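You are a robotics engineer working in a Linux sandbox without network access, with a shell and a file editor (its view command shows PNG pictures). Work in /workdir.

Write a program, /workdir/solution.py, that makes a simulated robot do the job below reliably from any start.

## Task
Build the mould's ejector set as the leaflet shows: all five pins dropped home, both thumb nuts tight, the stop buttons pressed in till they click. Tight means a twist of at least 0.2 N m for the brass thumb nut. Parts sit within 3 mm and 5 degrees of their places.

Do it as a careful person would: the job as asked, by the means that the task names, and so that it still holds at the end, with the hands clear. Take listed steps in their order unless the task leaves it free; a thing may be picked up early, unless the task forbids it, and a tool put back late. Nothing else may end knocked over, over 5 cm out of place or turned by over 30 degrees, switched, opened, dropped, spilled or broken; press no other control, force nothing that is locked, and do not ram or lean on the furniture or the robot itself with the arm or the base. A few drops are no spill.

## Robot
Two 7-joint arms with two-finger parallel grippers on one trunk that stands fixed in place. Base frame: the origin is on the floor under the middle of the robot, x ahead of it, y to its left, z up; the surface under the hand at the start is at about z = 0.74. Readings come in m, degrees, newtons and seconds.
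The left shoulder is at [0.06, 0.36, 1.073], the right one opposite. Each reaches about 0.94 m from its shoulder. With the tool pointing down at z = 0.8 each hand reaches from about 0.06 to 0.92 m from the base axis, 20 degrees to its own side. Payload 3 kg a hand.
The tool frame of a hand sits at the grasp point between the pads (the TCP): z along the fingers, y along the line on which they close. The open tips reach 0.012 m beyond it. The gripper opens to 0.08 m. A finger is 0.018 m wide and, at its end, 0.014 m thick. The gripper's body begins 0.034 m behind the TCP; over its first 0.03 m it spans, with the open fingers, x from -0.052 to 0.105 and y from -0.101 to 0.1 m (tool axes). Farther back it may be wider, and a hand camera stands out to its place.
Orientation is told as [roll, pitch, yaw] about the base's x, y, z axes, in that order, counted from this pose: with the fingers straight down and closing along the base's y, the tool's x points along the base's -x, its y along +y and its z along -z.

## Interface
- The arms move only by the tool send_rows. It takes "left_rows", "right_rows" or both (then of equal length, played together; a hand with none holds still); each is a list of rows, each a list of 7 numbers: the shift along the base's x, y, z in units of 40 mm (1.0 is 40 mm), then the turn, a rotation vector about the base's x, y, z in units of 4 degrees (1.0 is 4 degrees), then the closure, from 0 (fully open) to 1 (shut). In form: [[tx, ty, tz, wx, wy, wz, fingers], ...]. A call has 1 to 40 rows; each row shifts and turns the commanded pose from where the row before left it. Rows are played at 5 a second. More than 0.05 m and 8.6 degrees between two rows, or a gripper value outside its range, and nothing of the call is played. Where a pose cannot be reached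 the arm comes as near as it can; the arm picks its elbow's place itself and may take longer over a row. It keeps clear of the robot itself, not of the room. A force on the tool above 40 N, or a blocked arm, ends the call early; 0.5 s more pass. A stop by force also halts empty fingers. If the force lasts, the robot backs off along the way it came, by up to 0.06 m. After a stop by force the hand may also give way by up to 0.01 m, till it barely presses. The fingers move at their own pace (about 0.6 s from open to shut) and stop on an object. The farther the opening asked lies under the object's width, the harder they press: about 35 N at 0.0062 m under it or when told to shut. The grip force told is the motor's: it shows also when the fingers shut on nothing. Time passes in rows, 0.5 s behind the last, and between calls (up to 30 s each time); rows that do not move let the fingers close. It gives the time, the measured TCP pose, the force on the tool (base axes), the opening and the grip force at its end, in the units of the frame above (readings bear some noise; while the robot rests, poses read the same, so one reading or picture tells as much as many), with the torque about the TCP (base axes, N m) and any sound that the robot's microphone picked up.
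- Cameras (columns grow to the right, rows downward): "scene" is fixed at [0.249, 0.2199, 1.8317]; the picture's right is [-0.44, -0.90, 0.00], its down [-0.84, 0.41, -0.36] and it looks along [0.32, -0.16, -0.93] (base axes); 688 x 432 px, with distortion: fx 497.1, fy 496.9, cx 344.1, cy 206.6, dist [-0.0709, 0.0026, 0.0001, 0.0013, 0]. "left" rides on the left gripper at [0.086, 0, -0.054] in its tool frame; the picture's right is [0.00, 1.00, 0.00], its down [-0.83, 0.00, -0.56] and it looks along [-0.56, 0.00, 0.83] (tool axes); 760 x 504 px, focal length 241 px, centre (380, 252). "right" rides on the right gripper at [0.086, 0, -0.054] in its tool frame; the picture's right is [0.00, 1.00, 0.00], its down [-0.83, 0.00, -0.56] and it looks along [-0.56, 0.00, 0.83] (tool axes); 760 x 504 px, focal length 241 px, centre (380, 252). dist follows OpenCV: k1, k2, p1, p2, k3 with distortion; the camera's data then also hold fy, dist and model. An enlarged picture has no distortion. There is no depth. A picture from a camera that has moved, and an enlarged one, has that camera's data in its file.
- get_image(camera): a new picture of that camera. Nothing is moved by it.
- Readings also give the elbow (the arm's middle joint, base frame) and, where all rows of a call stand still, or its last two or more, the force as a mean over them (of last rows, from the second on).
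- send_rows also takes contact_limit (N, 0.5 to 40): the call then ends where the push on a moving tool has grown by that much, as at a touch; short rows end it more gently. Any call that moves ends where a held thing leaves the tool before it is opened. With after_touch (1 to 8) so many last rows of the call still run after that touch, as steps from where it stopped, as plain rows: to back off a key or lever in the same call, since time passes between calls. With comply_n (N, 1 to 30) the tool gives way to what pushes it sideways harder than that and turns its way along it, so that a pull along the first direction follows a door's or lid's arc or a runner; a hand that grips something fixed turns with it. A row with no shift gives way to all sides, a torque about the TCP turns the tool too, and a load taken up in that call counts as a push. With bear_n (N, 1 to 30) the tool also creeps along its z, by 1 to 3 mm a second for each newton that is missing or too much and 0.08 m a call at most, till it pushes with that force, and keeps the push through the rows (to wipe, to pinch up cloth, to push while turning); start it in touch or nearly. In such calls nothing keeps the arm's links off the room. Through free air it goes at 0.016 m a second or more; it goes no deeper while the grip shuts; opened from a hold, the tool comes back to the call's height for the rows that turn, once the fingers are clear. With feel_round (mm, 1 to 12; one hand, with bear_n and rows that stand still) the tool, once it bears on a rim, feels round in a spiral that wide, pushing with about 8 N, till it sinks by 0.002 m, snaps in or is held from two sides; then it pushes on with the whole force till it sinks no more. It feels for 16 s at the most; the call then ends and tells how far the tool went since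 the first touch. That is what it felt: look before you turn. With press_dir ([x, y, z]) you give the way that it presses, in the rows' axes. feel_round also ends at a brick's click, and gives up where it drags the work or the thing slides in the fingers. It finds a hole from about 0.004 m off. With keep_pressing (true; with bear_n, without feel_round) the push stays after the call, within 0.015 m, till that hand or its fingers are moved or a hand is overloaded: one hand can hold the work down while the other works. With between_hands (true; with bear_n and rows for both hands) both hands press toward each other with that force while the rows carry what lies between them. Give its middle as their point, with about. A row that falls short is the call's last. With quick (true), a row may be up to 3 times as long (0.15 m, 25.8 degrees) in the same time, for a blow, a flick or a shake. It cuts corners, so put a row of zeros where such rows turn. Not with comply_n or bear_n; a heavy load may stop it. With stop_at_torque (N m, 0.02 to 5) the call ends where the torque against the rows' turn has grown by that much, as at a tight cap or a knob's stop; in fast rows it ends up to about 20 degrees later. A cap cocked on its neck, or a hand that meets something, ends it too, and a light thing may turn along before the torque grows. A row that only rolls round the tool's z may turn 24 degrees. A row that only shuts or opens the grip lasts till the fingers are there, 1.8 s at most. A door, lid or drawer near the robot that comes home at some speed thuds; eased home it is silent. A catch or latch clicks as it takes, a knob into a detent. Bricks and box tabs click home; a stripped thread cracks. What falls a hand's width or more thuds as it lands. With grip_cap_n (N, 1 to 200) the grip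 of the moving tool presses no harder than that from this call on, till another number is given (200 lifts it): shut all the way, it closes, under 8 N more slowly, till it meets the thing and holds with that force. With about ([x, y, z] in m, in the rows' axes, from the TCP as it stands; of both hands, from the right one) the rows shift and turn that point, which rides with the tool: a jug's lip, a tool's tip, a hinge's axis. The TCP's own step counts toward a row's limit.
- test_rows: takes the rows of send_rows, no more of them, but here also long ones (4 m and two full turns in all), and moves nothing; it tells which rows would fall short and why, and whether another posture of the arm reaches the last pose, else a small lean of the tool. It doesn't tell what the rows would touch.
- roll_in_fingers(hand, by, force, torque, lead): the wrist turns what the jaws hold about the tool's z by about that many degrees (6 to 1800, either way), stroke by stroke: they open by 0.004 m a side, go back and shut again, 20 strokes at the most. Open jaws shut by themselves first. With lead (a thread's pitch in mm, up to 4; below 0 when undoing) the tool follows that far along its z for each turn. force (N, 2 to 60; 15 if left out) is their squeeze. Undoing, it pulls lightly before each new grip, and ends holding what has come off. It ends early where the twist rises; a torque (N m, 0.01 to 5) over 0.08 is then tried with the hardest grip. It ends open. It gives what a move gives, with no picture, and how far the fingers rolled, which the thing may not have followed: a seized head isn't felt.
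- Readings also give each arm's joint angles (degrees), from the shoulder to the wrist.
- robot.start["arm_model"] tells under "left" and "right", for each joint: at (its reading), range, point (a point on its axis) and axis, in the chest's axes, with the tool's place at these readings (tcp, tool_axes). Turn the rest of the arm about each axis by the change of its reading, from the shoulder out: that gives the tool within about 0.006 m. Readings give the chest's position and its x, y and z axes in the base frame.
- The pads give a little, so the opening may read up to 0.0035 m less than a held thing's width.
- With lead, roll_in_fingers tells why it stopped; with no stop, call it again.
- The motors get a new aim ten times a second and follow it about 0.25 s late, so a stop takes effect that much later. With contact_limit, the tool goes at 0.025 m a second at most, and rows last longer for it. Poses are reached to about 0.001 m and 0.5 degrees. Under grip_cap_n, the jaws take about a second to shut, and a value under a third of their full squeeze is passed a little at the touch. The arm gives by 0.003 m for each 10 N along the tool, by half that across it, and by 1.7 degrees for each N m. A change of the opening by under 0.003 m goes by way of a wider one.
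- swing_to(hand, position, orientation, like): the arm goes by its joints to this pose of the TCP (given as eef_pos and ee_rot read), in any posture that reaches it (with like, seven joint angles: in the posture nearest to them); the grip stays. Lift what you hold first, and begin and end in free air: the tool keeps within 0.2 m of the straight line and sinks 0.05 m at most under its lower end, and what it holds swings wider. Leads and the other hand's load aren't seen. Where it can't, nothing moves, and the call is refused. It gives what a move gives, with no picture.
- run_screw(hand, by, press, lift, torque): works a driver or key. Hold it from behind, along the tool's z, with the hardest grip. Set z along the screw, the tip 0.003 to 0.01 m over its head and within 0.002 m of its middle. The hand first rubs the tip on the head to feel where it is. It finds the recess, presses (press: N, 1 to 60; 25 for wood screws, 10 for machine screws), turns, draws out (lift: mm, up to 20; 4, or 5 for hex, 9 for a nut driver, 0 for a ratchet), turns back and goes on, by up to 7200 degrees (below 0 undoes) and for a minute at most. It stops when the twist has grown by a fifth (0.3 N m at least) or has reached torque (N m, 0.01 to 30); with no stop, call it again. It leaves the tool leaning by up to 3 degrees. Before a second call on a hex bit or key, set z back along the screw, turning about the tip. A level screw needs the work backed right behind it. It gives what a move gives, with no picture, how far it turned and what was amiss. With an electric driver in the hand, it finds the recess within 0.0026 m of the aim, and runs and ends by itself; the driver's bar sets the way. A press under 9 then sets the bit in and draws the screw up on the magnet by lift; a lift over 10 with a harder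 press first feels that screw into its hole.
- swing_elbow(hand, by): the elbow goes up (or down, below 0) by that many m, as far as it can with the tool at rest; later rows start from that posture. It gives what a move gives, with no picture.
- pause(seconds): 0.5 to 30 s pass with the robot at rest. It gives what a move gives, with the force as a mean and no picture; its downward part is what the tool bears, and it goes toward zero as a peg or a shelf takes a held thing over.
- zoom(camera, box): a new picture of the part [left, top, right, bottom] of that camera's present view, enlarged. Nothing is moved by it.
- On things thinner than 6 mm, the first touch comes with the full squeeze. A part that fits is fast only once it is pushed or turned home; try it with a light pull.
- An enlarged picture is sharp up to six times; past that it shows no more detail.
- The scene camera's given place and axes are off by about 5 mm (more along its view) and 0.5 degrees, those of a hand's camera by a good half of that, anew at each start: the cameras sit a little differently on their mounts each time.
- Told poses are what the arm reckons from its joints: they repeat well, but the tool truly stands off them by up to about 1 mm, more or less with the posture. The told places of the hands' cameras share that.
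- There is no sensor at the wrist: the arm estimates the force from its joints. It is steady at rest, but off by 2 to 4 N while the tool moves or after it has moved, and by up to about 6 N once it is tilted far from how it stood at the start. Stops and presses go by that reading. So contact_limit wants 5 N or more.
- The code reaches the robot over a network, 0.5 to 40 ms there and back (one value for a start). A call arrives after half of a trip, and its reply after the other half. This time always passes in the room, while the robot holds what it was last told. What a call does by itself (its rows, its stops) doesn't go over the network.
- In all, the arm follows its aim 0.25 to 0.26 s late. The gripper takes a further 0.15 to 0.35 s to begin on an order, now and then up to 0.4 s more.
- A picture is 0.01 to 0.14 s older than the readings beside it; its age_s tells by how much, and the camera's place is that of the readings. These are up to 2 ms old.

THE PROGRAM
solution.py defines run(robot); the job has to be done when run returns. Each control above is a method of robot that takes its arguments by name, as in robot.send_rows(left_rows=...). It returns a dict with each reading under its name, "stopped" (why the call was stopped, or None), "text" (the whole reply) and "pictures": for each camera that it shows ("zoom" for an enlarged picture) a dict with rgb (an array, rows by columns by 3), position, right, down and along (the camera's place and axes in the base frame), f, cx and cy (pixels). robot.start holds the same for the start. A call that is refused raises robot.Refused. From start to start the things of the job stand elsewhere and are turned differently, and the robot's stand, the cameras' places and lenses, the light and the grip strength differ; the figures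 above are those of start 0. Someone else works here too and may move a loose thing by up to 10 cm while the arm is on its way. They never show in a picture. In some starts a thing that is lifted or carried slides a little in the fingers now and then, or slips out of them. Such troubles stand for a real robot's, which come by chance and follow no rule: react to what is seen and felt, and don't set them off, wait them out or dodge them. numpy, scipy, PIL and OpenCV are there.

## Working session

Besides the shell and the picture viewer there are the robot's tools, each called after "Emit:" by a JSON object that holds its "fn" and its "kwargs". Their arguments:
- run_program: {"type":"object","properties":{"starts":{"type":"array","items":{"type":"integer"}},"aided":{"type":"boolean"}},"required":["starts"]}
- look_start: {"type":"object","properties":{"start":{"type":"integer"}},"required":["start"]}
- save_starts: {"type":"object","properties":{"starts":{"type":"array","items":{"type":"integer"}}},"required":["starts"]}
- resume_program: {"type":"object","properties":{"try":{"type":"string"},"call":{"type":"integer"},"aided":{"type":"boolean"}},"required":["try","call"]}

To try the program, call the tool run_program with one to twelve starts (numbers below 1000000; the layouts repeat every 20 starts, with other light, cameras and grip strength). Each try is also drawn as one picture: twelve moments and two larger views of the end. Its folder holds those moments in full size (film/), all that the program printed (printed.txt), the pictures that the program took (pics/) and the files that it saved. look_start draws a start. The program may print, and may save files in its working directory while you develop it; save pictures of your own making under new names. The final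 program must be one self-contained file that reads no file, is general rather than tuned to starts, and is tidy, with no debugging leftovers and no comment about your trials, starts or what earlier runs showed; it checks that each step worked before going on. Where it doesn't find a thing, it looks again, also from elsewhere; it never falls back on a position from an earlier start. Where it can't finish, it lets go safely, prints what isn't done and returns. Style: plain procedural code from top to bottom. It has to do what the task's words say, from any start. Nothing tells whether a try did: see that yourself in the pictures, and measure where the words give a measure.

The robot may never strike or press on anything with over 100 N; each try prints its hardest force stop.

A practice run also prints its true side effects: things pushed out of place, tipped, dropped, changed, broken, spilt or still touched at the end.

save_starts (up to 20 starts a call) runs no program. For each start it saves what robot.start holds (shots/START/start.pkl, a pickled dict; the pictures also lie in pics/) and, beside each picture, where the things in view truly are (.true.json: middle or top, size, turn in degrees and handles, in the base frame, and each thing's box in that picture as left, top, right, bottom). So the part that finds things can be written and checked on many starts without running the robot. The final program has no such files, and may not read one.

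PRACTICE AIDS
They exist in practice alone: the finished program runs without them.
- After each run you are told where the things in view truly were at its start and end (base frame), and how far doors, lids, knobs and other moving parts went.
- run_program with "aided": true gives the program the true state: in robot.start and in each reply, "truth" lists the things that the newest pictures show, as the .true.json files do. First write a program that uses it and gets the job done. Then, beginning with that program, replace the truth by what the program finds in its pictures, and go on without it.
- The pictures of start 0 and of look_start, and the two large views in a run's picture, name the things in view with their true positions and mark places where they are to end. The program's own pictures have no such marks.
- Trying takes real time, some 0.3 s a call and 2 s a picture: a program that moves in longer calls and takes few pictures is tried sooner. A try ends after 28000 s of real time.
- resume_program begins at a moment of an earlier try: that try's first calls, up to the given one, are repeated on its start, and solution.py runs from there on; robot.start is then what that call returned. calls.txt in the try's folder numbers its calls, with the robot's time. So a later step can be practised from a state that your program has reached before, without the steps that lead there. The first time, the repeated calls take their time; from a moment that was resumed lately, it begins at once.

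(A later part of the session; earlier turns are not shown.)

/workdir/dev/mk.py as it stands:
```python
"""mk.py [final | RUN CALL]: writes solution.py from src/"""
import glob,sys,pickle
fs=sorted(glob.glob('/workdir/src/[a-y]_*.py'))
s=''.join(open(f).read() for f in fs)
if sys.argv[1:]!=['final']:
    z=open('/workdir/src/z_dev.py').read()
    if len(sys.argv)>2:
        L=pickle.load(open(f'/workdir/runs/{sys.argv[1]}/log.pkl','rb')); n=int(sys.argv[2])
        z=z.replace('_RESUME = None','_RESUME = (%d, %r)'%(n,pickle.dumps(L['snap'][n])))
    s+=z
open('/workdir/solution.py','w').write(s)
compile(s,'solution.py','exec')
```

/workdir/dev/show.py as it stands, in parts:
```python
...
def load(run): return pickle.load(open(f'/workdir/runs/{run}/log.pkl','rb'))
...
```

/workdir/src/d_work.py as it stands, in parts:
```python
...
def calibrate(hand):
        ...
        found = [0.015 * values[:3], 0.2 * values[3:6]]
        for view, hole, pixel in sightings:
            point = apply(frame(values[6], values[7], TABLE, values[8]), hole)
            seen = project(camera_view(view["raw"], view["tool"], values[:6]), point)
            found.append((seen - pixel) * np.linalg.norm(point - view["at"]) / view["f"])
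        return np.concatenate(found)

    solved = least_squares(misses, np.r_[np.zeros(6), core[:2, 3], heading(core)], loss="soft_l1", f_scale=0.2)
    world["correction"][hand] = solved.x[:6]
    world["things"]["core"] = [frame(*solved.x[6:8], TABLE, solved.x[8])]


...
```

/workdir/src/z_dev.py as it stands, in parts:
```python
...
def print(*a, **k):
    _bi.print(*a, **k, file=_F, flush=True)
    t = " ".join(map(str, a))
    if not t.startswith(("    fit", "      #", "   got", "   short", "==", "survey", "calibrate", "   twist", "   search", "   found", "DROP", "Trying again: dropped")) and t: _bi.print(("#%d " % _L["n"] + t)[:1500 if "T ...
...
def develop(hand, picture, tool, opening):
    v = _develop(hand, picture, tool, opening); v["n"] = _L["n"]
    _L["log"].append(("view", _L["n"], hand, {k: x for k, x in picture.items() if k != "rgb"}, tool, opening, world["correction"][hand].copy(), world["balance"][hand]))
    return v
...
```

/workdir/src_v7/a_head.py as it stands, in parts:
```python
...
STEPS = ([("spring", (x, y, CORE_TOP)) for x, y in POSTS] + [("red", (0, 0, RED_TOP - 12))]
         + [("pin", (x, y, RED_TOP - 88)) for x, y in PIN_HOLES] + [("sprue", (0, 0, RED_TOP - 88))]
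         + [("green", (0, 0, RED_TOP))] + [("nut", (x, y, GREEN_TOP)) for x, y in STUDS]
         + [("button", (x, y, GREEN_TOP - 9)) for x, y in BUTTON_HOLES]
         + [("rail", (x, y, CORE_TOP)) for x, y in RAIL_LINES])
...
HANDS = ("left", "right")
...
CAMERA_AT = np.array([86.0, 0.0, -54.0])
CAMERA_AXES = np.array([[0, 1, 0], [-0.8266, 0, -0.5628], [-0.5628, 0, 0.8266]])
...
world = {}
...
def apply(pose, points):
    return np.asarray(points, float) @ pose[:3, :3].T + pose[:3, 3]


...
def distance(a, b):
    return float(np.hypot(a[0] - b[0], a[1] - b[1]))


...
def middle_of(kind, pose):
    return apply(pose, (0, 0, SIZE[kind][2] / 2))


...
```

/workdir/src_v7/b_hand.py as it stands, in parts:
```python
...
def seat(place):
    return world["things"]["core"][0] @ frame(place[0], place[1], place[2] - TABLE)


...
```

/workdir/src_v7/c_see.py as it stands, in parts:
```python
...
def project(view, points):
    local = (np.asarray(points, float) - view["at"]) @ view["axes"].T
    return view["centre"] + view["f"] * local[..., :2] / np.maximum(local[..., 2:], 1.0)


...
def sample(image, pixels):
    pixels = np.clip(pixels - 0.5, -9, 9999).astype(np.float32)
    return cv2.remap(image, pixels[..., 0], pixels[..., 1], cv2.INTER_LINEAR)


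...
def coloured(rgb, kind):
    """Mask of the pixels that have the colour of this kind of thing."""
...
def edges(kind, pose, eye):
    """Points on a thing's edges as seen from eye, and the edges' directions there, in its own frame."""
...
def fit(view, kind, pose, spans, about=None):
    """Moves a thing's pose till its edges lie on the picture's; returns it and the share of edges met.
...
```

Emit:
{"fn": "run_program", "kwargs": {"starts": [119,120,121,122,123,124,125,126,127,128,129,130]}}

```text
start 119: the program ran to its end; ended at 703 s after 469 calls; force stops 0; side effects: none; picture: runs/048_start119/film.png
truly, at the start (base frame, m): mould core plate middle [0.528, -0.016, 0.803], turned 134.0 degrees; ejector pin middle [0.683, -0.21, 0.79], turned -92.0 degrees; ejector pin middle [0.681, -0.26, 0.79], turned -92.0 degrees; ejector pin middle [0.679, -0.31, 0.79], turned -92.0 degrees; ejector pin middle [0.677, -0.36, 0.79], turned -92.0 degrees; bronze sprue pin middle [0.632, -0.224, 0.79], turned -92.0 degrees; die spring middle [0.694, 0.121, 0.755], turned -163.0 degrees; spacer rail middle [0.654, 0.47, 0.771], turned -165.0 degrees; die spring middle [0.578, -0.453, 0.755], turned -52.0 degrees; spacer rail middle [0.579, 0.381, 0.771], turned 168.0 degrees; red retainer plate middle [0.64, 0.193, 0.757], turned 8.0 degrees; green back plate middle [0.489, 0.298, 0.746], turned 170.0 degrees; brass thumb nut middle [0.549, -0.198, 0.747], turned -6.0 degrees; black stop button middle [0.63, -0.288, 0.78], turned -92.0 degrees; brass thumb nut middle [0.7, -0.075, 0.747], turned -126.0 degrees; black stop button middle [0.628, -0.343, 0.78], turned -92.0 degrees
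truly, at the end (base frame, m): mould core plate middle [0.528, -0.016, 0.803], turned 134.0 degrees; ejector pin middle [0.489, 0.002, 0.811], turned -134.0 degrees; ejector pin middle [0.513, 0.025, 0.811], turned -91.0 degrees; bronze sprue pin middle [0.529, -0.016, 0.811], turned -132.0 degrees; die spring middle [0.48, 0.035, 0.828], turned -152.0 degrees; spacer rail middle [0.489, -0.054, 0.844], turned 133.0 degrees; die spring middle [0.578, -0.066, 0.828], turned -49.0 degrees; spacer rail middle [0.568, 0.022, 0.844], turned 134.0 degrees; red retainer plate middle [0.529, -0.016, 0.86], turned -46.0 degrees; green back plate middle [0.529, -0.016, 0.861], turned 133.0 degrees; brass thumb nut middle [0.548, -0.035, 0.874], turned -35.0 degrees; black stop button middle [0.567, -0.08, 0.867], turned 174.0 degrees; brass thumb nut middle [0.51, 0.004, 0.874], turned -169.0 degrees; black stop button middle [0.491, 0.048, 0.867], turned -96.0 degrees

start 120: the program ran to its end; ended at 698 s after 467 calls; force stops 0; side effects: none; picture: runs/048_start120/film.png
truly, at the start (base frame, m): mould core plate middle [0.511, 0.082, 0.803], turned 122.0 degrees; ejector pin middle [0.566, -0.092, 0.79], turned -81.0 degrees; ejector pin middle [0.573, -0.142, 0.79], turned -81.0 degrees; ejector pin middle [0.581, -0.191, 0.79], turned -81.0 degrees; ejector pin middle [0.588, -0.241, 0.79], turned -81.0 degrees; bronze sprue pin middle [0.518, -0.115, 0.79], turned -81.0 degrees; die spring middle [0.683, -0.048, 0.755], turned 60.0 degrees; spacer rail middle [0.503, 0.483, 0.771], turned -62.0 degrees; die spring middle [0.703, -0.101, 0.755], turned -18.0 degrees; spacer rail middle [0.715, 0.192, 0.771], turned -27.0 degrees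; red retainer plate middle [0.498, 0.258, 0.757], turned -8.0 degrees; green back plate middle [0.682, 0.388, 0.746], turned 94.0 degrees; brass thumb nut middle [0.724, 0.082, 0.747], turned -55.0 degrees; black stop button middle [0.528, -0.179, 0.78], turned -81.0 degrees; brass thumb nut middle [0.666, -0.326, 0.747], turned -84.0 degrees; black stop button middle [0.536, -0.233, 0.78], turned -81.0 degrees
truly, at the end (base frame, m): mould core plate middle [0.511, 0.082, 0.803], turned 122.0 degrees; ejector pin middle [0.519, 0.039, 0.811], turned 2.0 degrees; ejector pin middle [0.547, 0.057, 0.811], turned -43.0 degrees; ejector pin middle [0.505, 0.125, 0.811], turned -72.0 degrees; ejector pin middle [0.476, 0.107, 0.811], turned -132.0 degrees; bronze sprue pin middle [0.512, 0.082, 0.811], turned 18.0 degrees; die spring middle [0.474, 0.142, 0.828], turned 61.0 degrees; spacer rail middle [0.464, 0.053, 0.844], turned -58.0 degrees; die spring middle [0.549, 0.022, 0.828], turned -16.0 degrees; spacer rail middle [0.558, 0.111, 0.844], turned -58.0 degrees; red retainer plate middle [0.512, 0.082, 0.86], turned -58.0 degrees; green back plate middle [0.512, 0.082, 0.861], turned 122.0 degrees; brass thumb nut middle [0.497, 0.105, 0.874], turned -143.0 degrees; black stop button middle [0.536, 0.011, 0.867], turned -28.0 degrees; brass thumb nut middle [0.526, 0.059, 0.874], turned -119.0 degrees; black stop button middle [0.487, 0.152, 0.867], turned -78.0 degrees

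start 121: the program ran to its end; ended at 914 s after 544 calls; force stops 0; side effects: none; picture: runs/048_start121/film.png
truly, at the start (base frame, m): mould core plate middle [0.461, 0.079, 0.803], turned -51.0 degrees; ejector pin middle [0.647, -0.101, 0.79], turned -92.0 degrees; ejector pin middle [0.646, -0.151, 0.79], turned -92.0 degrees; ejector pin middle [0.644, -0.201, 0.79], turned -92.0 degrees; ejector pin middle [0.643, -0.251, 0.79], turned -92.0 degrees; bronze sprue pin middle [0.597, -0.115, 0.79], turned -92.0 degrees; die spring middle [0.664, 0.014, 0.755], turned -91.0 degrees; spacer rail middle [0.703, 0.476, 0.771], turned -140.0 degrees; die spring middle [0.612, 0.119, 0.755], turned 115.0 degrees; spacer rail middle [0.499, 0.392, 0.771], turned 17.0 degrees; red retainer plate middle [0.679, 0.264, 0.757], turned -96.0 degrees; green back plate middle [0.381, 0.321, 0.746], turned -91.0 degrees; brass thumb nut middle [0.504, -0.251, 0.747], turned 149.0 degrees; black stop button middle [0.595, -0.18, 0.78], turned -92.0 degrees; brass thumb nut middle [0.383, -0.097, 0.747], turned -160.0 degrees; black stop button middle [0.593, -0.235, 0.78], turned -92.0 degrees
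truly, at the end (base frame, m): mould core plate middle [0.461, 0.079, 0.803], turned -51.0 degrees; ejector pin middle [0.499, 0.058, 0.811], turned -125.0 degrees; ejector pin middle [0.423, 0.1, 0.811], turned -174.0 degrees; ejector pin middle [0.473, 0.038, 0.811], turned -70.0 degrees; ejector pin middle [0.449, 0.121, 0.811], turned -96.0 degrees; bronze sprue pin middle [0.461, 0.079, 0.811], turned 25.0 degrees; die spring middle [0.505, 0.025, 0.828], turned -94.0 degrees; spacer rail middle [0.418, 0.045, 0.844], turned 129.0 degrees; die spring middle [0.417, 0.135, 0.828], turned 115.0 degrees; spacer rail middle [0.503, 0.114, 0.844], turned -51.0 degrees; red retainer plate middle [0.461, 0.079, 0.86], turned -51.0 degrees; green back plate middle [0.461, 0.079, 0.861], turned -51.0 degrees; brass thumb nut middle [0.478, 0.058, 0.874], turned 111.0 degrees; black stop button middle [0.428, 0.147, 0.867], turned -92.0 degrees; brass thumb nut middle [0.444, 0.1, 0.874], turned 158.0 degrees; black stop button middle [0.494, 0.012, 0.867], turned 9.0 degrees
Not sure that the nut is home.

start 122: the program ran to its end; ended at 724 s after 473 calls; force stops 0; side effects: none; picture: runs/048_start122/film.png
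truly, at the start (base frame, m): mould core plate middle [0.626, 0.026, 0.803], turned 4.0 degrees; ejector pin middle [0.698, -0.183, 0.79], turned -85.0 degrees; ejector pin middle [0.702, -0.233, 0.79], turned -85.0 degrees; ejector pin middle [0.706, -0.283, 0.79], turned -85.0 degrees; ejector pin middle [0.71, -0.333, 0.79], turned -85.0 degrees; bronze sprue pin middle [0.649, -0.202, 0.79], turned -85.0 degrees; die spring middle [0.527, -0.46, 0.755], turned 27.0 degrees; spacer rail middle [0.608, 0.485, 0.771], turned 42.0 degrees; die spring middle [0.516, -0.256, 0.755], turned -138.0 degrees; spacer rail middle [0.626, 0.267, 0.771], turned 128.0 degrees; red retainer plate middle [0.561, 0.157, 0.757], turned -2.0 degrees; green back plate middle [0.398, 0.211, 0.746], turned -114.0 degrees; brass thumb nut middle [0.534, -0.108, 0.747], turned -173.0 degrees; black stop button middle [0.654, -0.267, 0.78], turned -85.0 degrees; brass thumb nut middle [0.434, -0.13, 0.747], turned 1.0 degrees; black stop button middle [0.659, -0.322, 0.78], turned -85.0 degrees
truly, at the end (base frame, m): mould core plate middle [0.626, 0.026, 0.803], turned 4.0 degrees; ejector pin middle [0.665, 0.046, 0.811], turned -173.0 degrees; ejector pin middle [0.587, 0.006, 0.811], turned 6.0 degrees; ejector pin middle [0.585, 0.04, 0.811], turned -11.0 degrees; bronze sprue pin middle [0.626, 0.026, 0.811], turned -127.0 degrees; spacer rail middle [0.629, -0.029, 0.844], turned 4.0 degrees; die spring middle [0.556, 0.022, 0.828], turned -128.0 degrees; spacer rail middle [0.623, 0.081, 0.844], turned -176.0 degrees; red retainer plate middle [0.626, 0.026, 0.86], turned 4.0 degrees; green back plate middle [0.626, 0.026, 0.861], turned -176.0 degrees; brass thumb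 nut middle [0.653, 0.028, 0.874], turned 148.0 degrees; black stop button middle [0.552, 0.038, 0.867], turned -127.0 degrees; brass thumb nut middle [0.599, 0.024, 0.874], turned -29.0 degrees; black stop button middle [0.7, 0.014, 0.867], turned -88.0 degrees

start 123: the program ran to its end; ended at 708 s after 468 calls; force stops 0; side effects: none; picture: runs/048_start123/film.png
truly, at the start (base frame, m): mould core plate middle [0.61, -0.075, 0.803], turned -103.0 degrees; ejector pin middle [0.75, -0.273, 0.79], turned -96.0 degrees; ejector pin middle [0.745, -0.323, 0.79], turned -96.0 degrees; ejector pin middle [0.739, -0.373, 0.79], turned -96.0 degrees; ejector pin middle [0.734, -0.422, 0.79], turned -96.0 degrees; bronze sprue pin middle [0.699, -0.283, 0.79], turned -96.0 degrees; die spring middle [0.505, -0.336, 0.755], turned 126.0 degrees; spacer rail middle [0.483, 0.068, 0.771], turned -6.0 degrees; die spring middle [0.468, -0.066, 0.755], turned -167.0 degrees; spacer rail middle [0.84, 0.395, 0.771], turned 69.0 degrees; red retainer plate middle [0.668, 0.148, 0.757], turned 136.0 degrees; green back plate middle [0.564, 0.453, 0.746], turned 131.0 degrees; brass thumb nut middle [0.453, -0.181, 0.747], turned -118.0 degrees; black stop button middle [0.692, -0.348, 0.78], turned -96.0 degrees; brass thumb nut middle [0.515, -0.25, 0.747], turned 16.0 degrees; black stop button middle [0.686, -0.402, 0.78], turned -96.0 degrees
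truly, at the end (base frame, m): mould core plate middle [0.61, -0.075, 0.803], turned -103.0 degrees; ejector pin middle [0.617, -0.118, 0.811], turned -179.0 degrees; ejector pin middle [0.584, -0.11, 0.811], turned -30.0 degrees; ejector pin middle [0.602, -0.033, 0.811], turned -154.0 degrees; bronze sprue pin middle [0.609, -0.075, 0.811], turned 19.0 degrees; die spring middle [0.594, -0.144, 0.828], turned 123.0 degrees; spacer rail middle [0.664, -0.087, 0.844], turned 77.0 degrees; die spring middle [0.626, -0.007, 0.828], turned -170.0 degrees; spacer rail middle [0.556, -0.062, 0.844], turned -103.0 degrees; red retainer plate middle [0.609, -0.075, 0.86], turned 77.0 degrees; green back plate middle [0.609, -0.076, 0.861], turned 77.0 degrees; brass thumb nut middle [0.603, -0.101, 0.874], turned -156.0 degrees; black stop button middle [0.577, -0.143, 0.867], turned 127.0 degrees; brass thumb nut middle [0.615, -0.049, 0.874], turned -26.0 degrees; black stop button middle [0.642, -0.008, 0.867], turned -93.0 degrees

start 124: the program ran to its end; ended at 831 s after 532 calls; force stops 0; side effects: none; picture: runs/048_start124/film.png
truly, at the start (base frame, m): mould core plate middle [0.507, 0.014, 0.803], turned 98.0 degrees; ejector pin middle [0.616, -0.163, 0.79], turned -87.0 degrees; ejector pin middle [0.618, -0.213, 0.79], turned -87.0 degrees; ejector pin middle [0.621, -0.263, 0.79], turned -87.0 degrees; ejector pin middle [0.624, -0.313, 0.79], turned -87.0 degrees; bronze sprue pin middle [0.567, -0.18, 0.79], turned -87.0 degrees; die spring middle [0.612, 0.003, 0.755], turned 99.0 degrees; spacer rail middle [0.412, 0.485, 0.771], turned -60.0 degrees; die spring middle [0.495, -0.155, 0.755], turned -146.0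 degrees; spacer rail middle [0.696, 0.374, 0.771], turned -23.0 degrees; red retainer plate middle [0.354, 0.071, 0.757], turned -111.0 degrees; green back plate middle [0.601, 0.251, 0.746], turned -170.0 degrees; brass thumb nut middle [0.462, -0.216, 0.747], turned -44.0 degrees; black stop button middle [0.57, -0.245, 0.78], turned -87.0 degrees; brass thumb nut middle [0.373, -0.212, 0.747], turned 62.0 degrees; black stop button middle [0.573, -0.3, 0.78], turned -87.0 degrees
truly, at the end (base frame, m): mould core plate middle [0.507, 0.014, 0.803], turned 98.0 degrees; ejector pin middle [0.518, 0.055, 0.811], turned -37.0 degrees; ejector pin middle [0.486, 0.051, 0.811], turned -68.0 degrees; ejector pin middle [0.496, -0.028, 0.811], turned -84.0 degrees; bronze sprue pin middle [0.507, 0.014, 0.811], turned 23.0 degrees; die spring middle [0.498, 0.083, 0.828], turned 96.0 degrees; spacer rail middle [0.562, 0.021, 0.844], turned -83.0 degrees; die spring middle [0.516, -0.056, 0.828], turned -154.0 degrees; spacer rail middle [0.453, 0.007, 0.844], turned -82.0 degrees; red retainer plate middle [0.507, 0.013, 0.86], turned -83.0 degrees; green back plate middle [0.507, 0.013, 0.861], turned 97.0 degrees; brass thumb nut middle [0.504, 0.04, 0.874], turned -80.0 degrees; black stop button middle [0.514, 0.088, 0.867], turned -63.0 degrees; brass thumb nut middle [0.511, -0.013, 0.874], turned 84.0 degrees; black stop button middle [0.5, -0.061, 0.867], turned -16.0 degrees
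Trying again: the button is not where it was
Trying again: the button slipped out of the fingers
Trying again: the button slipped out of the fingers

start 125: the program ran to its end; ended at 731 s after 464 calls; force stops 0; side effects: none; picture: runs/048_start125/film.png
truly, at the start (base frame, m): mould core plate middle [0.506, 0.092, 0.803], turned 147.0 degrees; ejector pin middle [0.638, -0.214, 0.79], turned -109.0 degrees; ejector pin middle [0.621, -0.261, 0.79], turned -109.0 degrees; ejector pin middle [0.605, -0.308, 0.79], turned -109.0 degrees; ejector pin middle [0.588, -0.355, 0.79], turned -109.0 degrees; bronze sprue pin middle [0.586, -0.212, 0.79], turned -109.0 degrees; die spring middle [0.404, -0.286, 0.755], turned 76.0 degrees; spacer rail middle [0.528, 0.48, 0.771], turned -176.0 degrees; die spring middle [0.657, -0.11, 0.755], turned -137.0 degrees; spacer rail middle [0.751, 0.427, 0.771], turned -114.0 degrees; red retainer plate middle [0.518, 0.251, 0.757], turned 0.0 degrees; green back plate middle [0.518, 0.343, 0.746], turned -166.0 degrees; brass thumb nut middle [0.41, -0.198, 0.747], turned 122.0 degrees; black stop button middle [0.564, -0.273, 0.78], turned -109.0 degrees; brass thumb nut middle [0.716, 0.02, 0.747], turned -60.0 degrees; black stop button middle [0.546, -0.325, 0.78], turned -109.0 degrees
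truly, at the end (base frame, m): mould core plate middle [0.506, 0.092, 0.803], turned 147.0 degrees; ejector pin middle [0.548, 0.085, 0.811], turned -126.0 degrees; ejector pin middle [0.481, 0.128, 0.811], turned -90.0 degrees; ejector pin middle [0.463, 0.1, 0.811], turned -179.0 degrees; bronze sprue pin middle [0.505, 0.092, 0.811], turned -162.0 degrees; die spring middle [0.565, 0.054, 0.828], turned 72.0 degrees; spacer rail middle [0.536, 0.138, 0.844], turned 146.0 degrees; die spring middle [0.447, 0.13, 0.828], turned -141.0 degrees; spacer rail middle [0.476, 0.046, 0.844], turned -33.0 degrees; red retainer plate middle [0.506, 0.092, 0.86], turned -33.0 degrees; green back plate middle [0.506, 0.093, 0.861], turned 147.0 degrees; brass thumb nut middle [0.484, 0.107, 0.874], turned 78.0 degrees; black stop button middle [0.558, 0.039, 0.867], turned -33.0 degrees; brass thumb nut middle [0.529, 0.078, 0.874], turned -101.0 degrees; black stop button middle [0.454, 0.147, 0.867], turned -113.0 degrees; pin block middle [0.59, -0.277, 0.76], turned -109.0 degrees

start 126: the program ran to its end; ended at 679 s after 460 calls; force stops 0; side effects: none; picture: runs/048_start126/film.png
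truly, at the start (base frame, m): mould core plate middle [0.491, -0.022, 0.803], turned -11.0 degrees; ejector pin middle [0.539, -0.15, 0.79], turned -80.0 degrees; ejector pin middle [0.547, -0.2, 0.79], turned -80.0 degrees; ejector pin middle [0.556, -0.249, 0.79], turned -80.0 degrees; ejector pin middle [0.564, -0.298, 0.79], turned -80.0 degrees; bronze sprue pin middle [0.492, -0.174, 0.79], turned -80.0 degrees; die spring middle [0.394, -0.243, 0.755], turned -140.0 degrees; spacer rail middle [0.46, 0.485, 0.771], turned 174.0 degrees; die spring middle [0.54, 0.099, 0.755], turned -42.0 degrees; spacer rail middle [0.729, 0.43, 0.771], turned 118.0 degrees; red retainer plate middle [0.543, 0.162, 0.757], turned 1.0 degrees; green back plate middle [0.578, 0.378, 0.746], turned 155.0 degrees; brass thumb nut middle [0.632, -0.093, 0.747], turned 79.0 degrees; black stop button middle [0.503, -0.238, 0.78], turned -80.0 degrees; brass thumb nut middle [0.488, -0.37, 0.747], turned -165.0 degrees; black stop button middle [0.513, -0.292, 0.78], turned -80.0 degrees
truly, at the end (base frame, m): mould core plate middle [0.491, -0.022, 0.803], turned -11.0 degrees; ejector pin middle [0.527, -0.045, 0.811], turned -25.0 degrees; ejector pin middle [0.454, 0.002, 0.811], turned -87.0 degrees; ejector pin middle [0.533, -0.012, 0.811], turned -124.0 degrees; ejector pin middle [0.448, -0.031, 0.811], turned -144.0 degrees; bronze sprue pin middle [0.49, -0.022, 0.811], turned -131.0 degrees; die spring middle [0.56, -0.035, 0.828], turned -141.0 degrees; spacer rail middle [0.501, 0.032, 0.844], turned 169.0 degrees; die spring middle [0.422, -0.01, 0.828], turned -55.0 degrees; spacer rail middle [0.481, -0.076, 0.844], turned 170.0 degrees; red retainer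 plate middle [0.491, -0.022, 0.86], turned -11.0 degrees; green back plate middle [0.491, -0.022, 0.861], turned 169.0 degrees; brass thumb nut middle [0.464, -0.017, 0.874], turned 41.0 degrees; black stop button middle [0.559, -0.051, 0.867], turned -141.0 degrees; brass thumb nut middle [0.517, -0.027, 0.874], turned 161.0 degrees; black stop button middle [0.422, 0.008, 0.867], turned -81.0 degrees

start 127: the program ran to its end; ended at 677 s after 470 calls; force stops 0; side effects: none; picture: runs/048_start127/film.png
truly, at the start (base frame, m): mould core plate middle [0.492, -0.086, 0.803], turned -81.0 degrees; ejector pin middle [0.537, -0.24, 0.79], turned -85.0 degrees; ejector pin middle [0.541, -0.289, 0.79], turned -85.0 degrees; ejector pin middle [0.546, -0.339, 0.79], turned -85.0 degrees; ejector pin middle [0.55, -0.389, 0.79], turned -85.0 degrees; bronze sprue pin middle [0.488, -0.259, 0.79], turned -85.0 degrees; die spring middle [0.65, -0.346, 0.755], turned -154.0 degrees; spacer rail middle [0.465, 0.126, 0.771], turned 147.0 degrees; die spring middle [0.541, -0.508, 0.755], turned -121.0 degrees; spacer rail middle [0.357, 0.27, 0.771], turned -156.0 degrees; red retainer plate middle [0.338, -0.144, 0.757], turned 76.0 degrees; green back plate middle [0.307, 0.088, 0.746], turned -122.0 degrees; brass thumb nut middle [0.307, -0.316, 0.747], turned 148.0 degrees; black stop button middle [0.494, -0.324, 0.78], turned -85.0 degrees; brass thumb nut middle [0.651, -0.302, 0.747], turned 101.0 degrees; black stop button middle [0.499, -0.378, 0.78], turned -85.0 degrees
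truly, at the end (base frame, m): mould core plate middle [0.492, -0.086, 0.803], turned -81.0 degrees; ejector pin middle [0.469, -0.05, 0.811], turned 13.0 degrees; ejector pin middle [0.481, -0.129, 0.811], turned -16.0 degrees; die spring middle [0.48, -0.017, 0.828], turned -155.0 degrees; spacer rail middle [0.546, -0.078, 0.844], turned 99.0 degrees; die spring middle [0.503, -0.156, 0.828], turned -119.0 degrees; spacer rail middle [0.437, -0.095, 0.844], turned -81.0 degrees; red retainer plate middle [0.492, -0.086, 0.86], turned 99.0 degrees; green back plate middle [0.492, -0.087, 0.861], turned -81.0 degrees; brass thumb nut middle [0.488, -0.06, 0.874], turned 94.0 degrees; black stop button middle [0.487, -0.162, 0.867], turned -61.0 degrees; brass thumb nut middle [0.496, -0.113, 0.874], turned 72.0 degrees; black stop button middle [0.497, -0.012, 0.867], turned -81.0 degrees; pin block middle [0.519, -0.316, 0.76], turned -85.0 degrees

start 128: the program ran to its end; ended at 738 s after 517 calls; force stops 0; side effects: none; picture: runs/048_start128/film.png
truly, at the start (base frame, m): mould core plate middle [0.63, 0.035, 0.803], turned -100.0 degrees; ejector pin middle [0.615, -0.163, 0.79], turned -83.0 degrees; ejector pin middle [0.621, -0.212, 0.79], turned -83.0 degrees; ejector pin middle [0.627, -0.262, 0.79], turned -83.0 degrees; ejector pin middle [0.634, -0.311, 0.79], turned -83.0 degrees; bronze sprue pin middle [0.567, -0.184, 0.79], turned -83.0 degrees; die spring middle [0.465, -0.328, 0.755], turned 69.0 degrees; spacer rail middle [0.649, 0.299, 0.771], turned -62.0 degrees; die spring middle [0.471, -0.124, 0.755], turned 157.0 degrees; spacer rail middle [0.515, 0.469, 0.771], turned 179.0 degrees; red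 retainer plate middle [0.449, 0.198, 0.757], turned 52.0 degrees; green back plate middle [0.489, 0.358, 0.746], turned 162.0 degrees; brass thumb nut middle [0.39, 0.006, 0.747], turned -116.0 degrees; black stop button middle [0.575, -0.248, 0.78], turned -83.0 degrees; brass thumb nut middle [0.696, -0.212, 0.747], turned -160.0 degrees; black stop button middle [0.582, -0.303, 0.78], turned -83.0 degrees
truly, at the end (base frame, m): mould core plate middle [0.63, 0.035, 0.803], turned -100.0 degrees; ejector pin middle [0.64, -0.007, 0.811], turned 35.0 degrees; ejector pin middle [0.621, 0.078, 0.811], turned -85.0 degrees; ejector pin middle [0.654, 0.072, 0.811], turned -25.0 degrees; ejector pin middle [0.607, -0.001, 0.811], turned -85.0 degrees; bronze sprue pin middle [0.63, 0.035, 0.811], turned -130.0 degrees; spacer rail middle [0.684, 0.026, 0.844], turned -100.0 degrees; die spring middle [0.617, -0.035, 0.828], turned 155.0 degrees; spacer rail middle [0.576, 0.045, 0.844], turned 80.0 degrees; red retainer plate middle [0.63, 0.035, 0.86], turned 80.0 degrees; green back plate middle [0.63, 0.035, 0.861], turned 80.0 degrees; brass thumb nut middle [0.635, 0.061, 0.874], turned -143.0 degrees; black stop button middle [0.659, 0.104, 0.867], turned -51.0 degrees; brass thumb nut middle [0.625, 0.008, 0.874], turned -162.0 degrees; black stop button middle [0.601, -0.034, 0.867], turned -51.0 degrees
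Trying again: the green is not where it was

start 129: the program ran to its end; ended at 679 s after 462 calls; force stops 0; side effects: none; picture: runs/048_start129/film.png
truly, at the start (base frame, m): mould core plate middle [0.299, -0.041, 0.803], turned -95.0 degrees; ejector pin middle [0.563, -0.198, 0.79], turned -101.0 degrees; ejector pin middle [0.554, -0.247, 0.79], turned -101.0 degrees; ejector pin middle [0.544, -0.297, 0.79], turned -101.0 degrees; ejector pin middle [0.534, -0.346, 0.79], turned -101.0 degrees; bronze sprue pin middle [0.511, -0.203, 0.79], turned -101.0 degrees; die spring middle [0.547, -0.445, 0.755], turned -134.0 degrees; spacer rail middle [0.531, 0.338, 0.771], turned 51.0 degrees; die spring middle [0.458, -0.055, 0.755], turned 125.0 degrees; spacer rail middle [0.491, 0.503, 0.771], turned 167.0 degrees; red retainer plate middle [0.488, 0.156, 0.757], turned -140.0 degrees; green back plate middle [0.338, 0.272, 0.746], turned 73.0 degrees; brass thumb nut middle [0.544, 0.025, 0.747], turned 4.0 degrees; black stop button middle [0.499, -0.267, 0.78], turned -101.0 degrees; brass thumb nut middle [0.385, -0.211, 0.747], turned 15.0 degrees; black stop button middle [0.488, -0.321, 0.78], turned -101.0 degrees
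truly, at the end (base frame, m): mould core plate middle [0.299, -0.041, 0.803], turned -95.0 degrees; ejector pin middle [0.313, -0.082, 0.811], turned 11.0 degrees; ejector pin middle [0.285, 0.0, 0.811], turned 23.0 degrees; bronze sprue pin middle [0.299, -0.041, 0.811], turned -141.0 degrees; die spring middle [0.294, -0.111, 0.828], turned -120.0 degrees; spacer rail middle [0.244, -0.037, 0.844], turned 86.0 degrees; die spring middle [0.305, 0.029, 0.828], turned 130.0 degrees; spacer rail middle [0.353, -0.046, 0.844], turned 85.0 degrees; red retainer plate middle [0.299, -0.041, 0.86], turned -95.0 degrees; green back plate middle [0.299, -0.042, 0.861], turned 85.0 degrees; brass thumb nut middle [0.297, -0.068, 0.874], turned -33.0 degrees; black stop button middle [0.277, -0.113, 0.867], turned 115.0 degrees; brass thumb nut middle [0.301, -0.014, 0.874], turned -56.0 degrees; black stop button middle [0.322, 0.03, 0.867], turned -105.0 degrees; pin block middle [0.525, -0.267, 0.76], turned -101.0 degrees

start 130: the program ran to its end; ended at 740 s after 484 calls; force stops 0; side effects: none; picture: runs/048_start130/film.png
truly, at the start (base frame, m): mould core plate middle [0.571, 0.097, 0.803], turned 2.0 degrees; ejector pin middle [0.587, -0.176, 0.79], turned -90.0 degrees; ejector pin middle [0.587, -0.226, 0.79], turned -90.0 degrees; ejector pin middle [0.587, -0.276, 0.79], turned -90.0 degrees; ejector pin middle [0.587, -0.326, 0.79], turned -90.0 degrees; bronze sprue pin middle [0.537, -0.191, 0.79], turned -90.0 degrees; die spring middle [0.451, -0.272, 0.755], turned 32.0 degrees; spacer rail middle [0.462, 0.307, 0.771], turned -110.0 degrees; die spring middle [0.66, -0.131, 0.755], turned -136.0 degrees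; spacer rail middle [0.448, 0.473, 0.771], turned 11.0 degrees; red retainer plate middle [0.661, 0.232, 0.757], turned 15.0 degrees; green back plate middle [0.669, 0.396, 0.746], turned 138.0 degrees; brass thumb nut middle [0.395, -0.118, 0.747], turned 73.0 degrees; black stop button middle [0.537, -0.256, 0.78], turned -90.0 degrees; brass thumb nut middle [0.376, -0.456, 0.747], turned -112.0 degrees; black stop button middle [0.537, -0.311, 0.78], turned -90.0 degrees
truly, at the end (base frame, m): mould core plate middle [0.571, 0.097, 0.803], turned 2.0 degrees; ejector pin middle [0.611, 0.082, 0.811], turned -11.0 degrees; ejector pin middle [0.61, 0.115, 0.811], turned 17.0 degrees; bronze sprue pin middle [0.571, 0.097, 0.811], turned -136.0 degrees; die spring middle [0.501, 0.095, 0.828], turned 33.0 degrees; spacer rail middle [0.573, 0.042, 0.844], turned -178.0 degrees; die spring middle [0.641, 0.099, 0.828], turned -135.0 degrees; spacer rail middle [0.569, 0.152, 0.844], turned 2.0 degrees; red retainer plate middle [0.571, 0.097, 0.86], turned 2.0 degrees; green back plate middle [0.571, 0.097, 0.861], turned -178.0 degrees; brass thumb nut middle [0.598, 0.098, 0.874], turned 40.0 degrees; black stop button middle [0.644, 0.083, 0.867], turned 22.0 degrees; brass thumb nut middle [0.544, 0.096, 0.874], turned -150.0 degrees; black stop button middle [0.497, 0.112, 0.867], turned -91.0 degrees; pin block middle [0.563, -0.251, 0.76], turned -90.0 degrees
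```

```bash
cd /workdir && ls runs/048_start121 runs/048_start121/film | head -40; ls runs/048_start121/pics | grep png | tr '\n' ' '; grep -n "zoom\|get_image" runs/048_start121/calls.txt | sed -n 45,110p | cut -c1-110
```

```text
runs/048_start121:
calls.txt
film
film.png
pics
printed.txt
solution.py

runs/048_start121/film:
00_0s.png
01_44s.png
02_79s.png
03_103s.png
04_153s.png
05_218s.png
06_303s.png
07_421s.png
08_584s.png
09_692s.png
10_812s.png
11_914s.png
000_left.png 000_right.png 000_scene.png 003_left.png 006_left.png 010_right.png 012_right.png 016_zoom.png 019_zoom.png 021_zoom.png 024_zoom.png 028_zoom.png 030_zoom.png 033_zoom.png 035_zoom.png 038_zoom.png 041_zoom.png 050_zoom.png 061_zoom.png 067_zoom.png 070_zoom.png 079_zoom.png 087_zoom.png 090_zoom.png 093_zoom.png 101_zoom.png 103_zoom.png 116_zoom.png 121_zoom.png 124_zoom.png 133_zoom.png 145_zoom.png 147_zoom.png 150_zoom.png 158_zoom.png 169_zoom.png 171_zoom.png 174_zoom.png 182_zoom.png 193_zoom.png 195_zoom.png 199_zoom.png 206_zoom.png 217_zoom.png 219_zoom.png 223_zoom.png 230_zoom.png 241_zoom.png 245_zoom.png 248_zoom.png 256_zoom.png 258_zoom.png 264_zoom.png 267_zoom.png 270_zoom.png 278_zoom.png 353_zoom.png 358_zoom.png 361_zoom.png 369_zoom.png 441_zoom.png 442_zoom.png 444_zoom.png 446_zoom.png 451_zoom.png 453_zoom.png 455_zoom.png 457_zoom.png 459_zoom.png 462_zoom.png 465_zoom.png 467_zoom.png 470_zoom.png 472_zoom.png 474_zoom.png 478_zoom.png 481_zoom.png 483_zoom.png 486_zoom.png 488_zoom.png 492_zoom.png 495_zoom.png 496_zoom.png 498_zoom.png 500_zoom.png 502_zoom.png 504_zoom.png 507_zoom.png 515_zoom.png 525_zoom.png 527_zoom.png 530_zoom.png 537_zoom.png 545_zoom.png 549_zoom.png 552_zoom.png 562_zoom.png 564_zoom.png 574_zoom.png 576_zoom.png 579_zoom.png 587_zoom.png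 590_zoom.png 597_zoom.png 208:208 295.0 s zoom
211:211 302.6 s zoom
214:214 305.0 s zoom
222:222 315.1 s zoom
224:224 316.7 s zoom
229:229 323.2 s zoom
232:232 330.5 s zoom
235:235 333.0 s zoom
242:242 342.1 s zoom
311:311 481.4 s zoom
315:315 495.7 s zoom
318:318 498.4 s zoom
326:326 507.4 s zoom
394:394 635.9 s zoom
395:395 636.0 s zoom
397:397 640.9 s zoom
399:399 647.2 s zoom
403:403 663.5 s zoom
405:405 669.4 s zoom
407:407 675.6 s zoom
409:409 681.4 s zoom
411:411 686.4 s zoom
413:413 692.5 s zoom
416:416 699.2 s zoom
418:418 705.4 s zoom
421:421 715.8 s zoom
423:423 721.4 s zoom
425:425 726.4 s zoom
428:428 735.7 s zoom
431:431 744.3 s zoom
433:433 750.4 s zoom
436:436 755.7 s zoom
438:438 761.6 s zoom
441:441 770.3 s zoom
444:444 779.0 s zoom
445:445 780.5 s zoom
447:447 788.4 s zoom
449:449 793.6 s zoom
451:451 798.9 s zoom
453:453 803.6 s zoom
456:456 806.6 s zoom
463:463 816.1 s zoom
473:473 826.7 s zoom
475:475 829.6 s zoom
478:478 832.7 s zoom
485:485 842.0 s zoom
493:493 851.2 s zoom
496:496 858.0 s zoom
499:499 860.2 s zoom
509:509 871.4 s zoom
511:511 872.7 s zoom
521:521 883.6 s zoom
523:523 887.0 s zoom
526:526 889.1 s zoom
534:534 900.8 s zoom
536:536 902.1 s zoom
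543:543 910.3 s zoom
```

View /workdir/runs/048_start121/film.png

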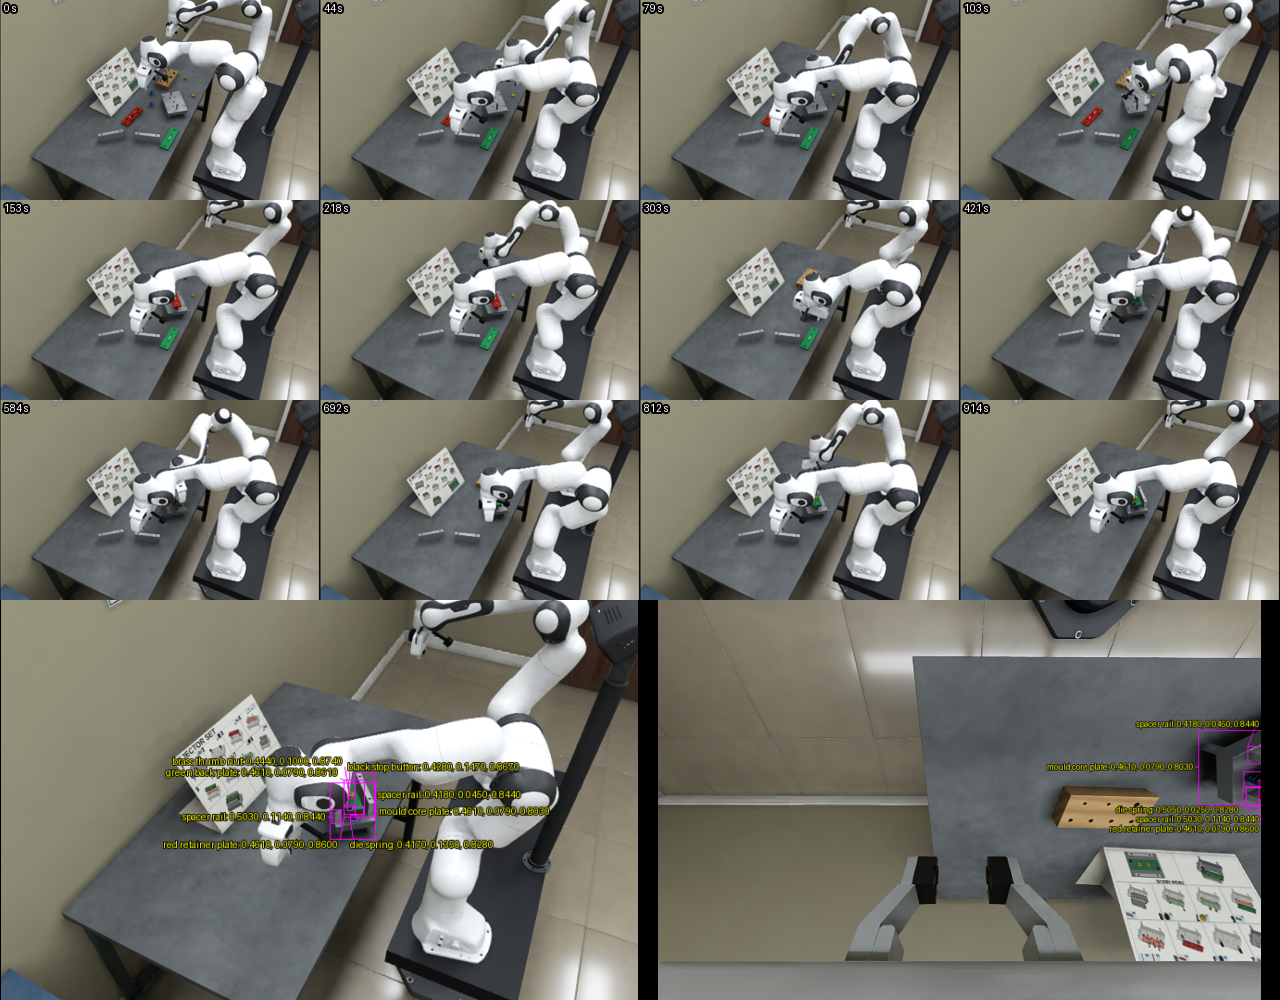

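```bash
cd /workdir && python3 - <<'E'
from PIL import Image
ims=[Image.open(f'runs/048_start121/pics/{n}_zoom.png').convert('RGB') for n in ('353','441','442','444')]
W,H=640,424
m=Image.new('RGB',(2*W,2*H))
for i,im in enumerate(ims): m.paste(im.resize((W,H)),((i%2)*W,(i//2)*H))
m.save('pics/m.png')
E
```

```text
(no output)
```

View /workdir/pics/m.png

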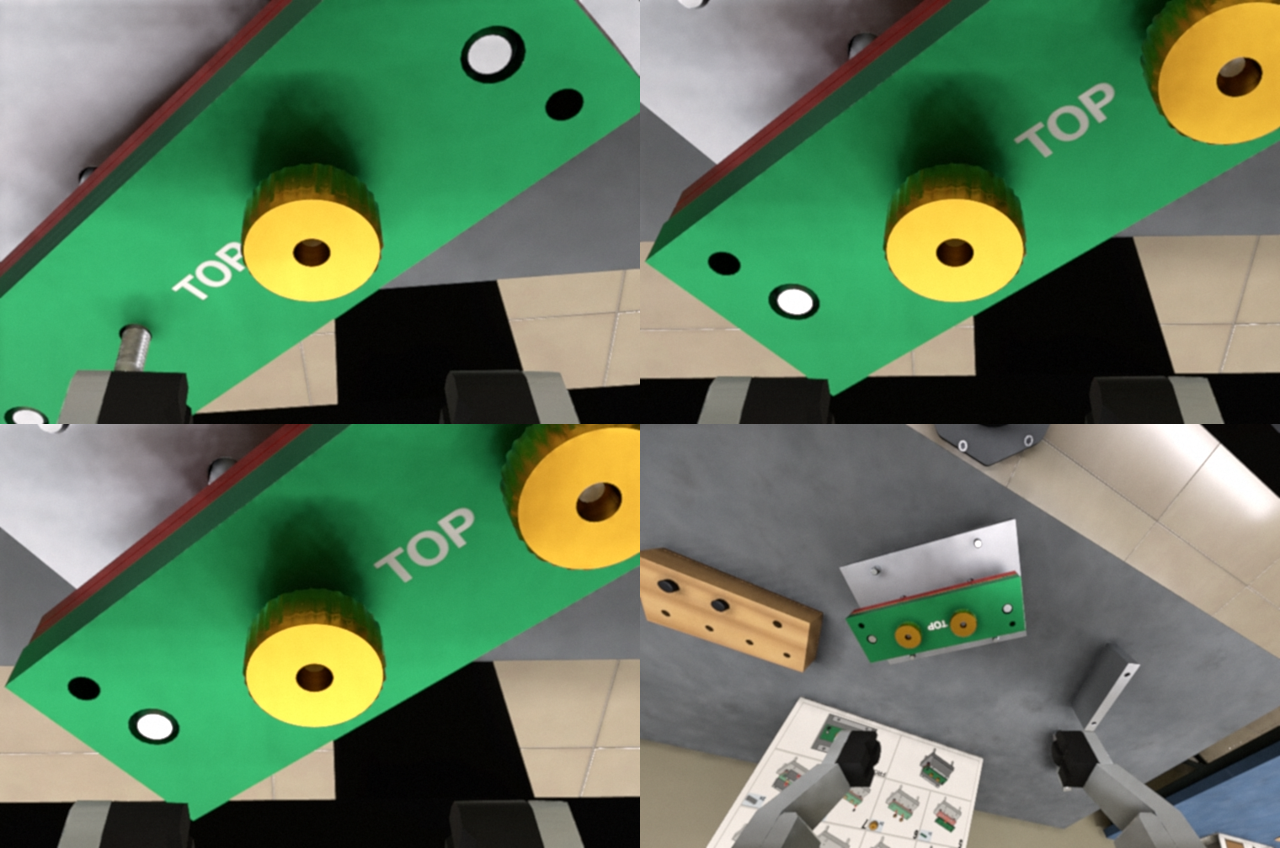

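```bash
cd /workdir && cp solution.py dev/final_048.py && python3 dev/mk.py
```

```text
(no output)
```

Emit:
{"fn": "run_program", "kwargs": {"starts": [121], "aided": true}}

```text
start 121: the program ran to its end; ended at 713 s after 457 calls; force stops 0; side effects: none; picture: runs/049_start121/film.png
truly, at the start (base frame, m): mould core plate middle [0.461, 0.079, 0.803], turned -51.0 degrees; ejector pin middle [0.647, -0.101, 0.79], turned -92.0 degrees; ejector pin middle [0.646, -0.151, 0.79], turned -92.0 degrees; ejector pin middle [0.644, -0.201, 0.79], turned -92.0 degrees; ejector pin middle [0.643, -0.251, 0.79], turned -92.0 degrees; bronze sprue pin middle [0.597, -0.115, 0.79], turned -92.0 degrees; die spring middle [0.664, 0.014, 0.755], turned -91.0 degrees; spacer rail middle [0.703, 0.476, 0.771], turned -140.0 degrees; die spring middle [0.612, 0.119, 0.755], turned 115.0 degrees; spacer rail middle [0.499, 0.392, 0.771], turned 17.0 degrees; red retainer plate middle [0.679, 0.264, 0.757], turned -96.0 degrees; green back plate middle [0.381, 0.321, 0.746], turned -91.0 degrees; brass thumb nut middle [0.504, -0.251, 0.747], turned 149.0 degrees; black stop button middle [0.595, -0.18, 0.78], turned -92.0 degrees; brass thumb nut middle [0.383, -0.097, 0.747], turned -160.0 degrees; black stop button middle [0.593, -0.235, 0.78], turned -92.0 degrees
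truly, at the end (base frame, m): mould core plate middle [0.461, 0.079, 0.803], turned -51.0 degrees; ejector pin middle [0.5, 0.059, 0.811], turned -128.0 degrees; ejector pin middle [0.423, 0.1, 0.811], turned -150.0 degrees; ejector pin middle [0.473, 0.038, 0.811], turned -64.0 degrees; ejector pin middle [0.449, 0.121, 0.811], turned -99.0 degrees; bronze sprue pin middle [0.461, 0.08, 0.811], turned 21.0 degrees; die spring middle [0.505, 0.025, 0.828], turned -93.0 degrees; spacer rail middle [0.418, 0.045, 0.844], turned 129.0 degrees; die spring middle [0.417, 0.135, 0.828], turned 115.0 degrees; spacer rail middle [0.503, 0.115, 0.844], turned -51.0 degrees; red retainer plate middle [0.461, 0.079, 0.86], turned -51.0 degrees; green back plate middle [0.461, 0.08, 0.861], turned -51.0 degrees; brass thumb nut middle [0.444, 0.1, 0.874], turned 107.0 degrees; black stop button middle [0.494, 0.013, 0.867], turned -32.0 degrees; brass thumb nut middle [0.478, 0.058, 0.874], turned 160.0 degrees; black stop button middle [0.428, 0.147, 0.867], turned -91.0 degrees
#457 calls 457 cpu 42 built 15
```

```bash
cd /workdir && grep -n "fit #[0-9]* nut \|calibrate\|twist check nut\|CHECK" runs/049_start121/detail.txt | cut -c1-150; cat runs/048_start121/pics/441_zoom.json | head -c 900; echo; cat > dev/t50.py <<'E'
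import pickle,json,sys,numpy as np
from PIL import Image
src=open('/workdir/dev/final_048.py').read(); exec(src)
L=pickle.load(open('runs/049_start121/log.pkl','rb'))
snap=[s for n,s in sorted(L['snap'].items()) if len(s['built'])==10][0]
world.update(snap)
print(world['correction'],world['balance'])
for n in ('353','441'):
    j=json.load(open(f'runs/048_start121/pics/{n}_zoom.json')); rgb=np.array(Image.open(f'runs/048_start121/pics/{n}_zoom.png').convert('RGB'))
    ax=np.array([j['right'],j['down'],j['along']]); R=(np.linalg.inv(CAMERA_AXES)@ax).T
    tool=np.eye(4); tool[:3,:3]=R; tool[:3,3]=np.array(j['position'])*1000-R@CAMERA_AT
    for hand in HANDS:
        view=develop(hand,dict(j,rgb=rgb),tool,36)
        place=min([s[1] for s in STEPS if s[0]=='nut'],key=lambda p:distance(seat(p)[:,3],tool[:,3]))
        goal=seat(place); seen,share=fit(view,'nut',goal,(3,3,0,0,0,0))
        rim = apply(seen, edges('nut', seen, middle_of('nut', seen) + (0, 0, 1e4))[0])
        px=sample(view["rgb"], project(view, [0.7 * rim + 0.3 * rim.mean(0)]))
        print(n,hand,share,(seen-goal)[:3,3].round(2),coloured(px,'nut').mean(),np.median(cv2.cvtColor(px,cv2.COLOR_RGB2HSV)[0],0))
E
python3 dev/t50.py
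```

```text
5:calibrate left [ 1.51 -0.48  1.83  0.11  0.35 -0.03]
6:calibrate right [-1.5  -0.44 -1.86  0.01  0.02 -0.19]
96:    fit #211 nut [-5.39 -0.57  0.  ] [0. 0. 0.] share 0.57 [382.6 -98.  740. ] 0.1s
98:    fit #214 nut [0.89 0.59 0.  ] [0. 0. 0.] share 1.00 [383.5 -97.4 740. ] 0.1s
104:    fit #287 nut [-0.16 -0.36  0.  ] [0. 0. 0.] share 0.95 [477.4  58.1 867. ] 0.1s
105:   twist check nut
107:    fit #291 nut [ 1.61 -0.6   0.  ] [0. 0. 0.] share 0.51 [ 504.8 -251.   740. ] 0.1s
109:    fit #294 nut [0.09 0.58 0.  ] [0. 0. 0.] share 0.99 [ 504.9 -250.5  740. ] 0.1s
114:    fit #375 nut [ 0.25 -0.03  0.  ] [0. 0. 0.] share 0.95 [443.8 100.4 867. ] 0.1s
115:   twist check nut
{"position": [0.5299, 0.0977, 0.979], "right": [-0.0155, -0.9999, -0.0005], "down": [-0.8246, 0.0125, 0.5656], "along": [-0.5655, 0.0092, -0.8247], "f": 893.1, "cx": 367.0, "cy": 185.3, "age_s": 0.096}
{'left': array([ 1.50761437, -0.47664244,  1.82950026,  0.11186972,  0.35099539,
       -0.02853549]), 'right': array([-1.50127821, -0.44417163, -1.86371577,  0.00593685,  0.01565229,
       -0.18565525])} {'left': array([1.062271 , 0.9863945, 0.9570957], dtype=float32), 'right': array([1.0052084, 0.9974161, 0.9974161], dtype=float32)}
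353 left 0.5978260869565217 [ 0.11 -4.29  0.  ] 0.8611111111111112 [ 43.181572    0.7476213 269.88324  ]
353 right 0.967391304347826 [-0.46 -0.87  0.  ] 0.8611111111111112 [ 47.234833   0.720894 255.28758 ]
441 left 0.5543478260869565 [ 0.73 -4.3   0.  ] 0.8703703703703703 [ 43.89874      0.73313975 269.8189    ]
441 right 0.9565217391304348 [-0.2  -0.97  0.  ] 0.8796296296296297 [ 47.662773    0.7113768 255.47852  ]
```

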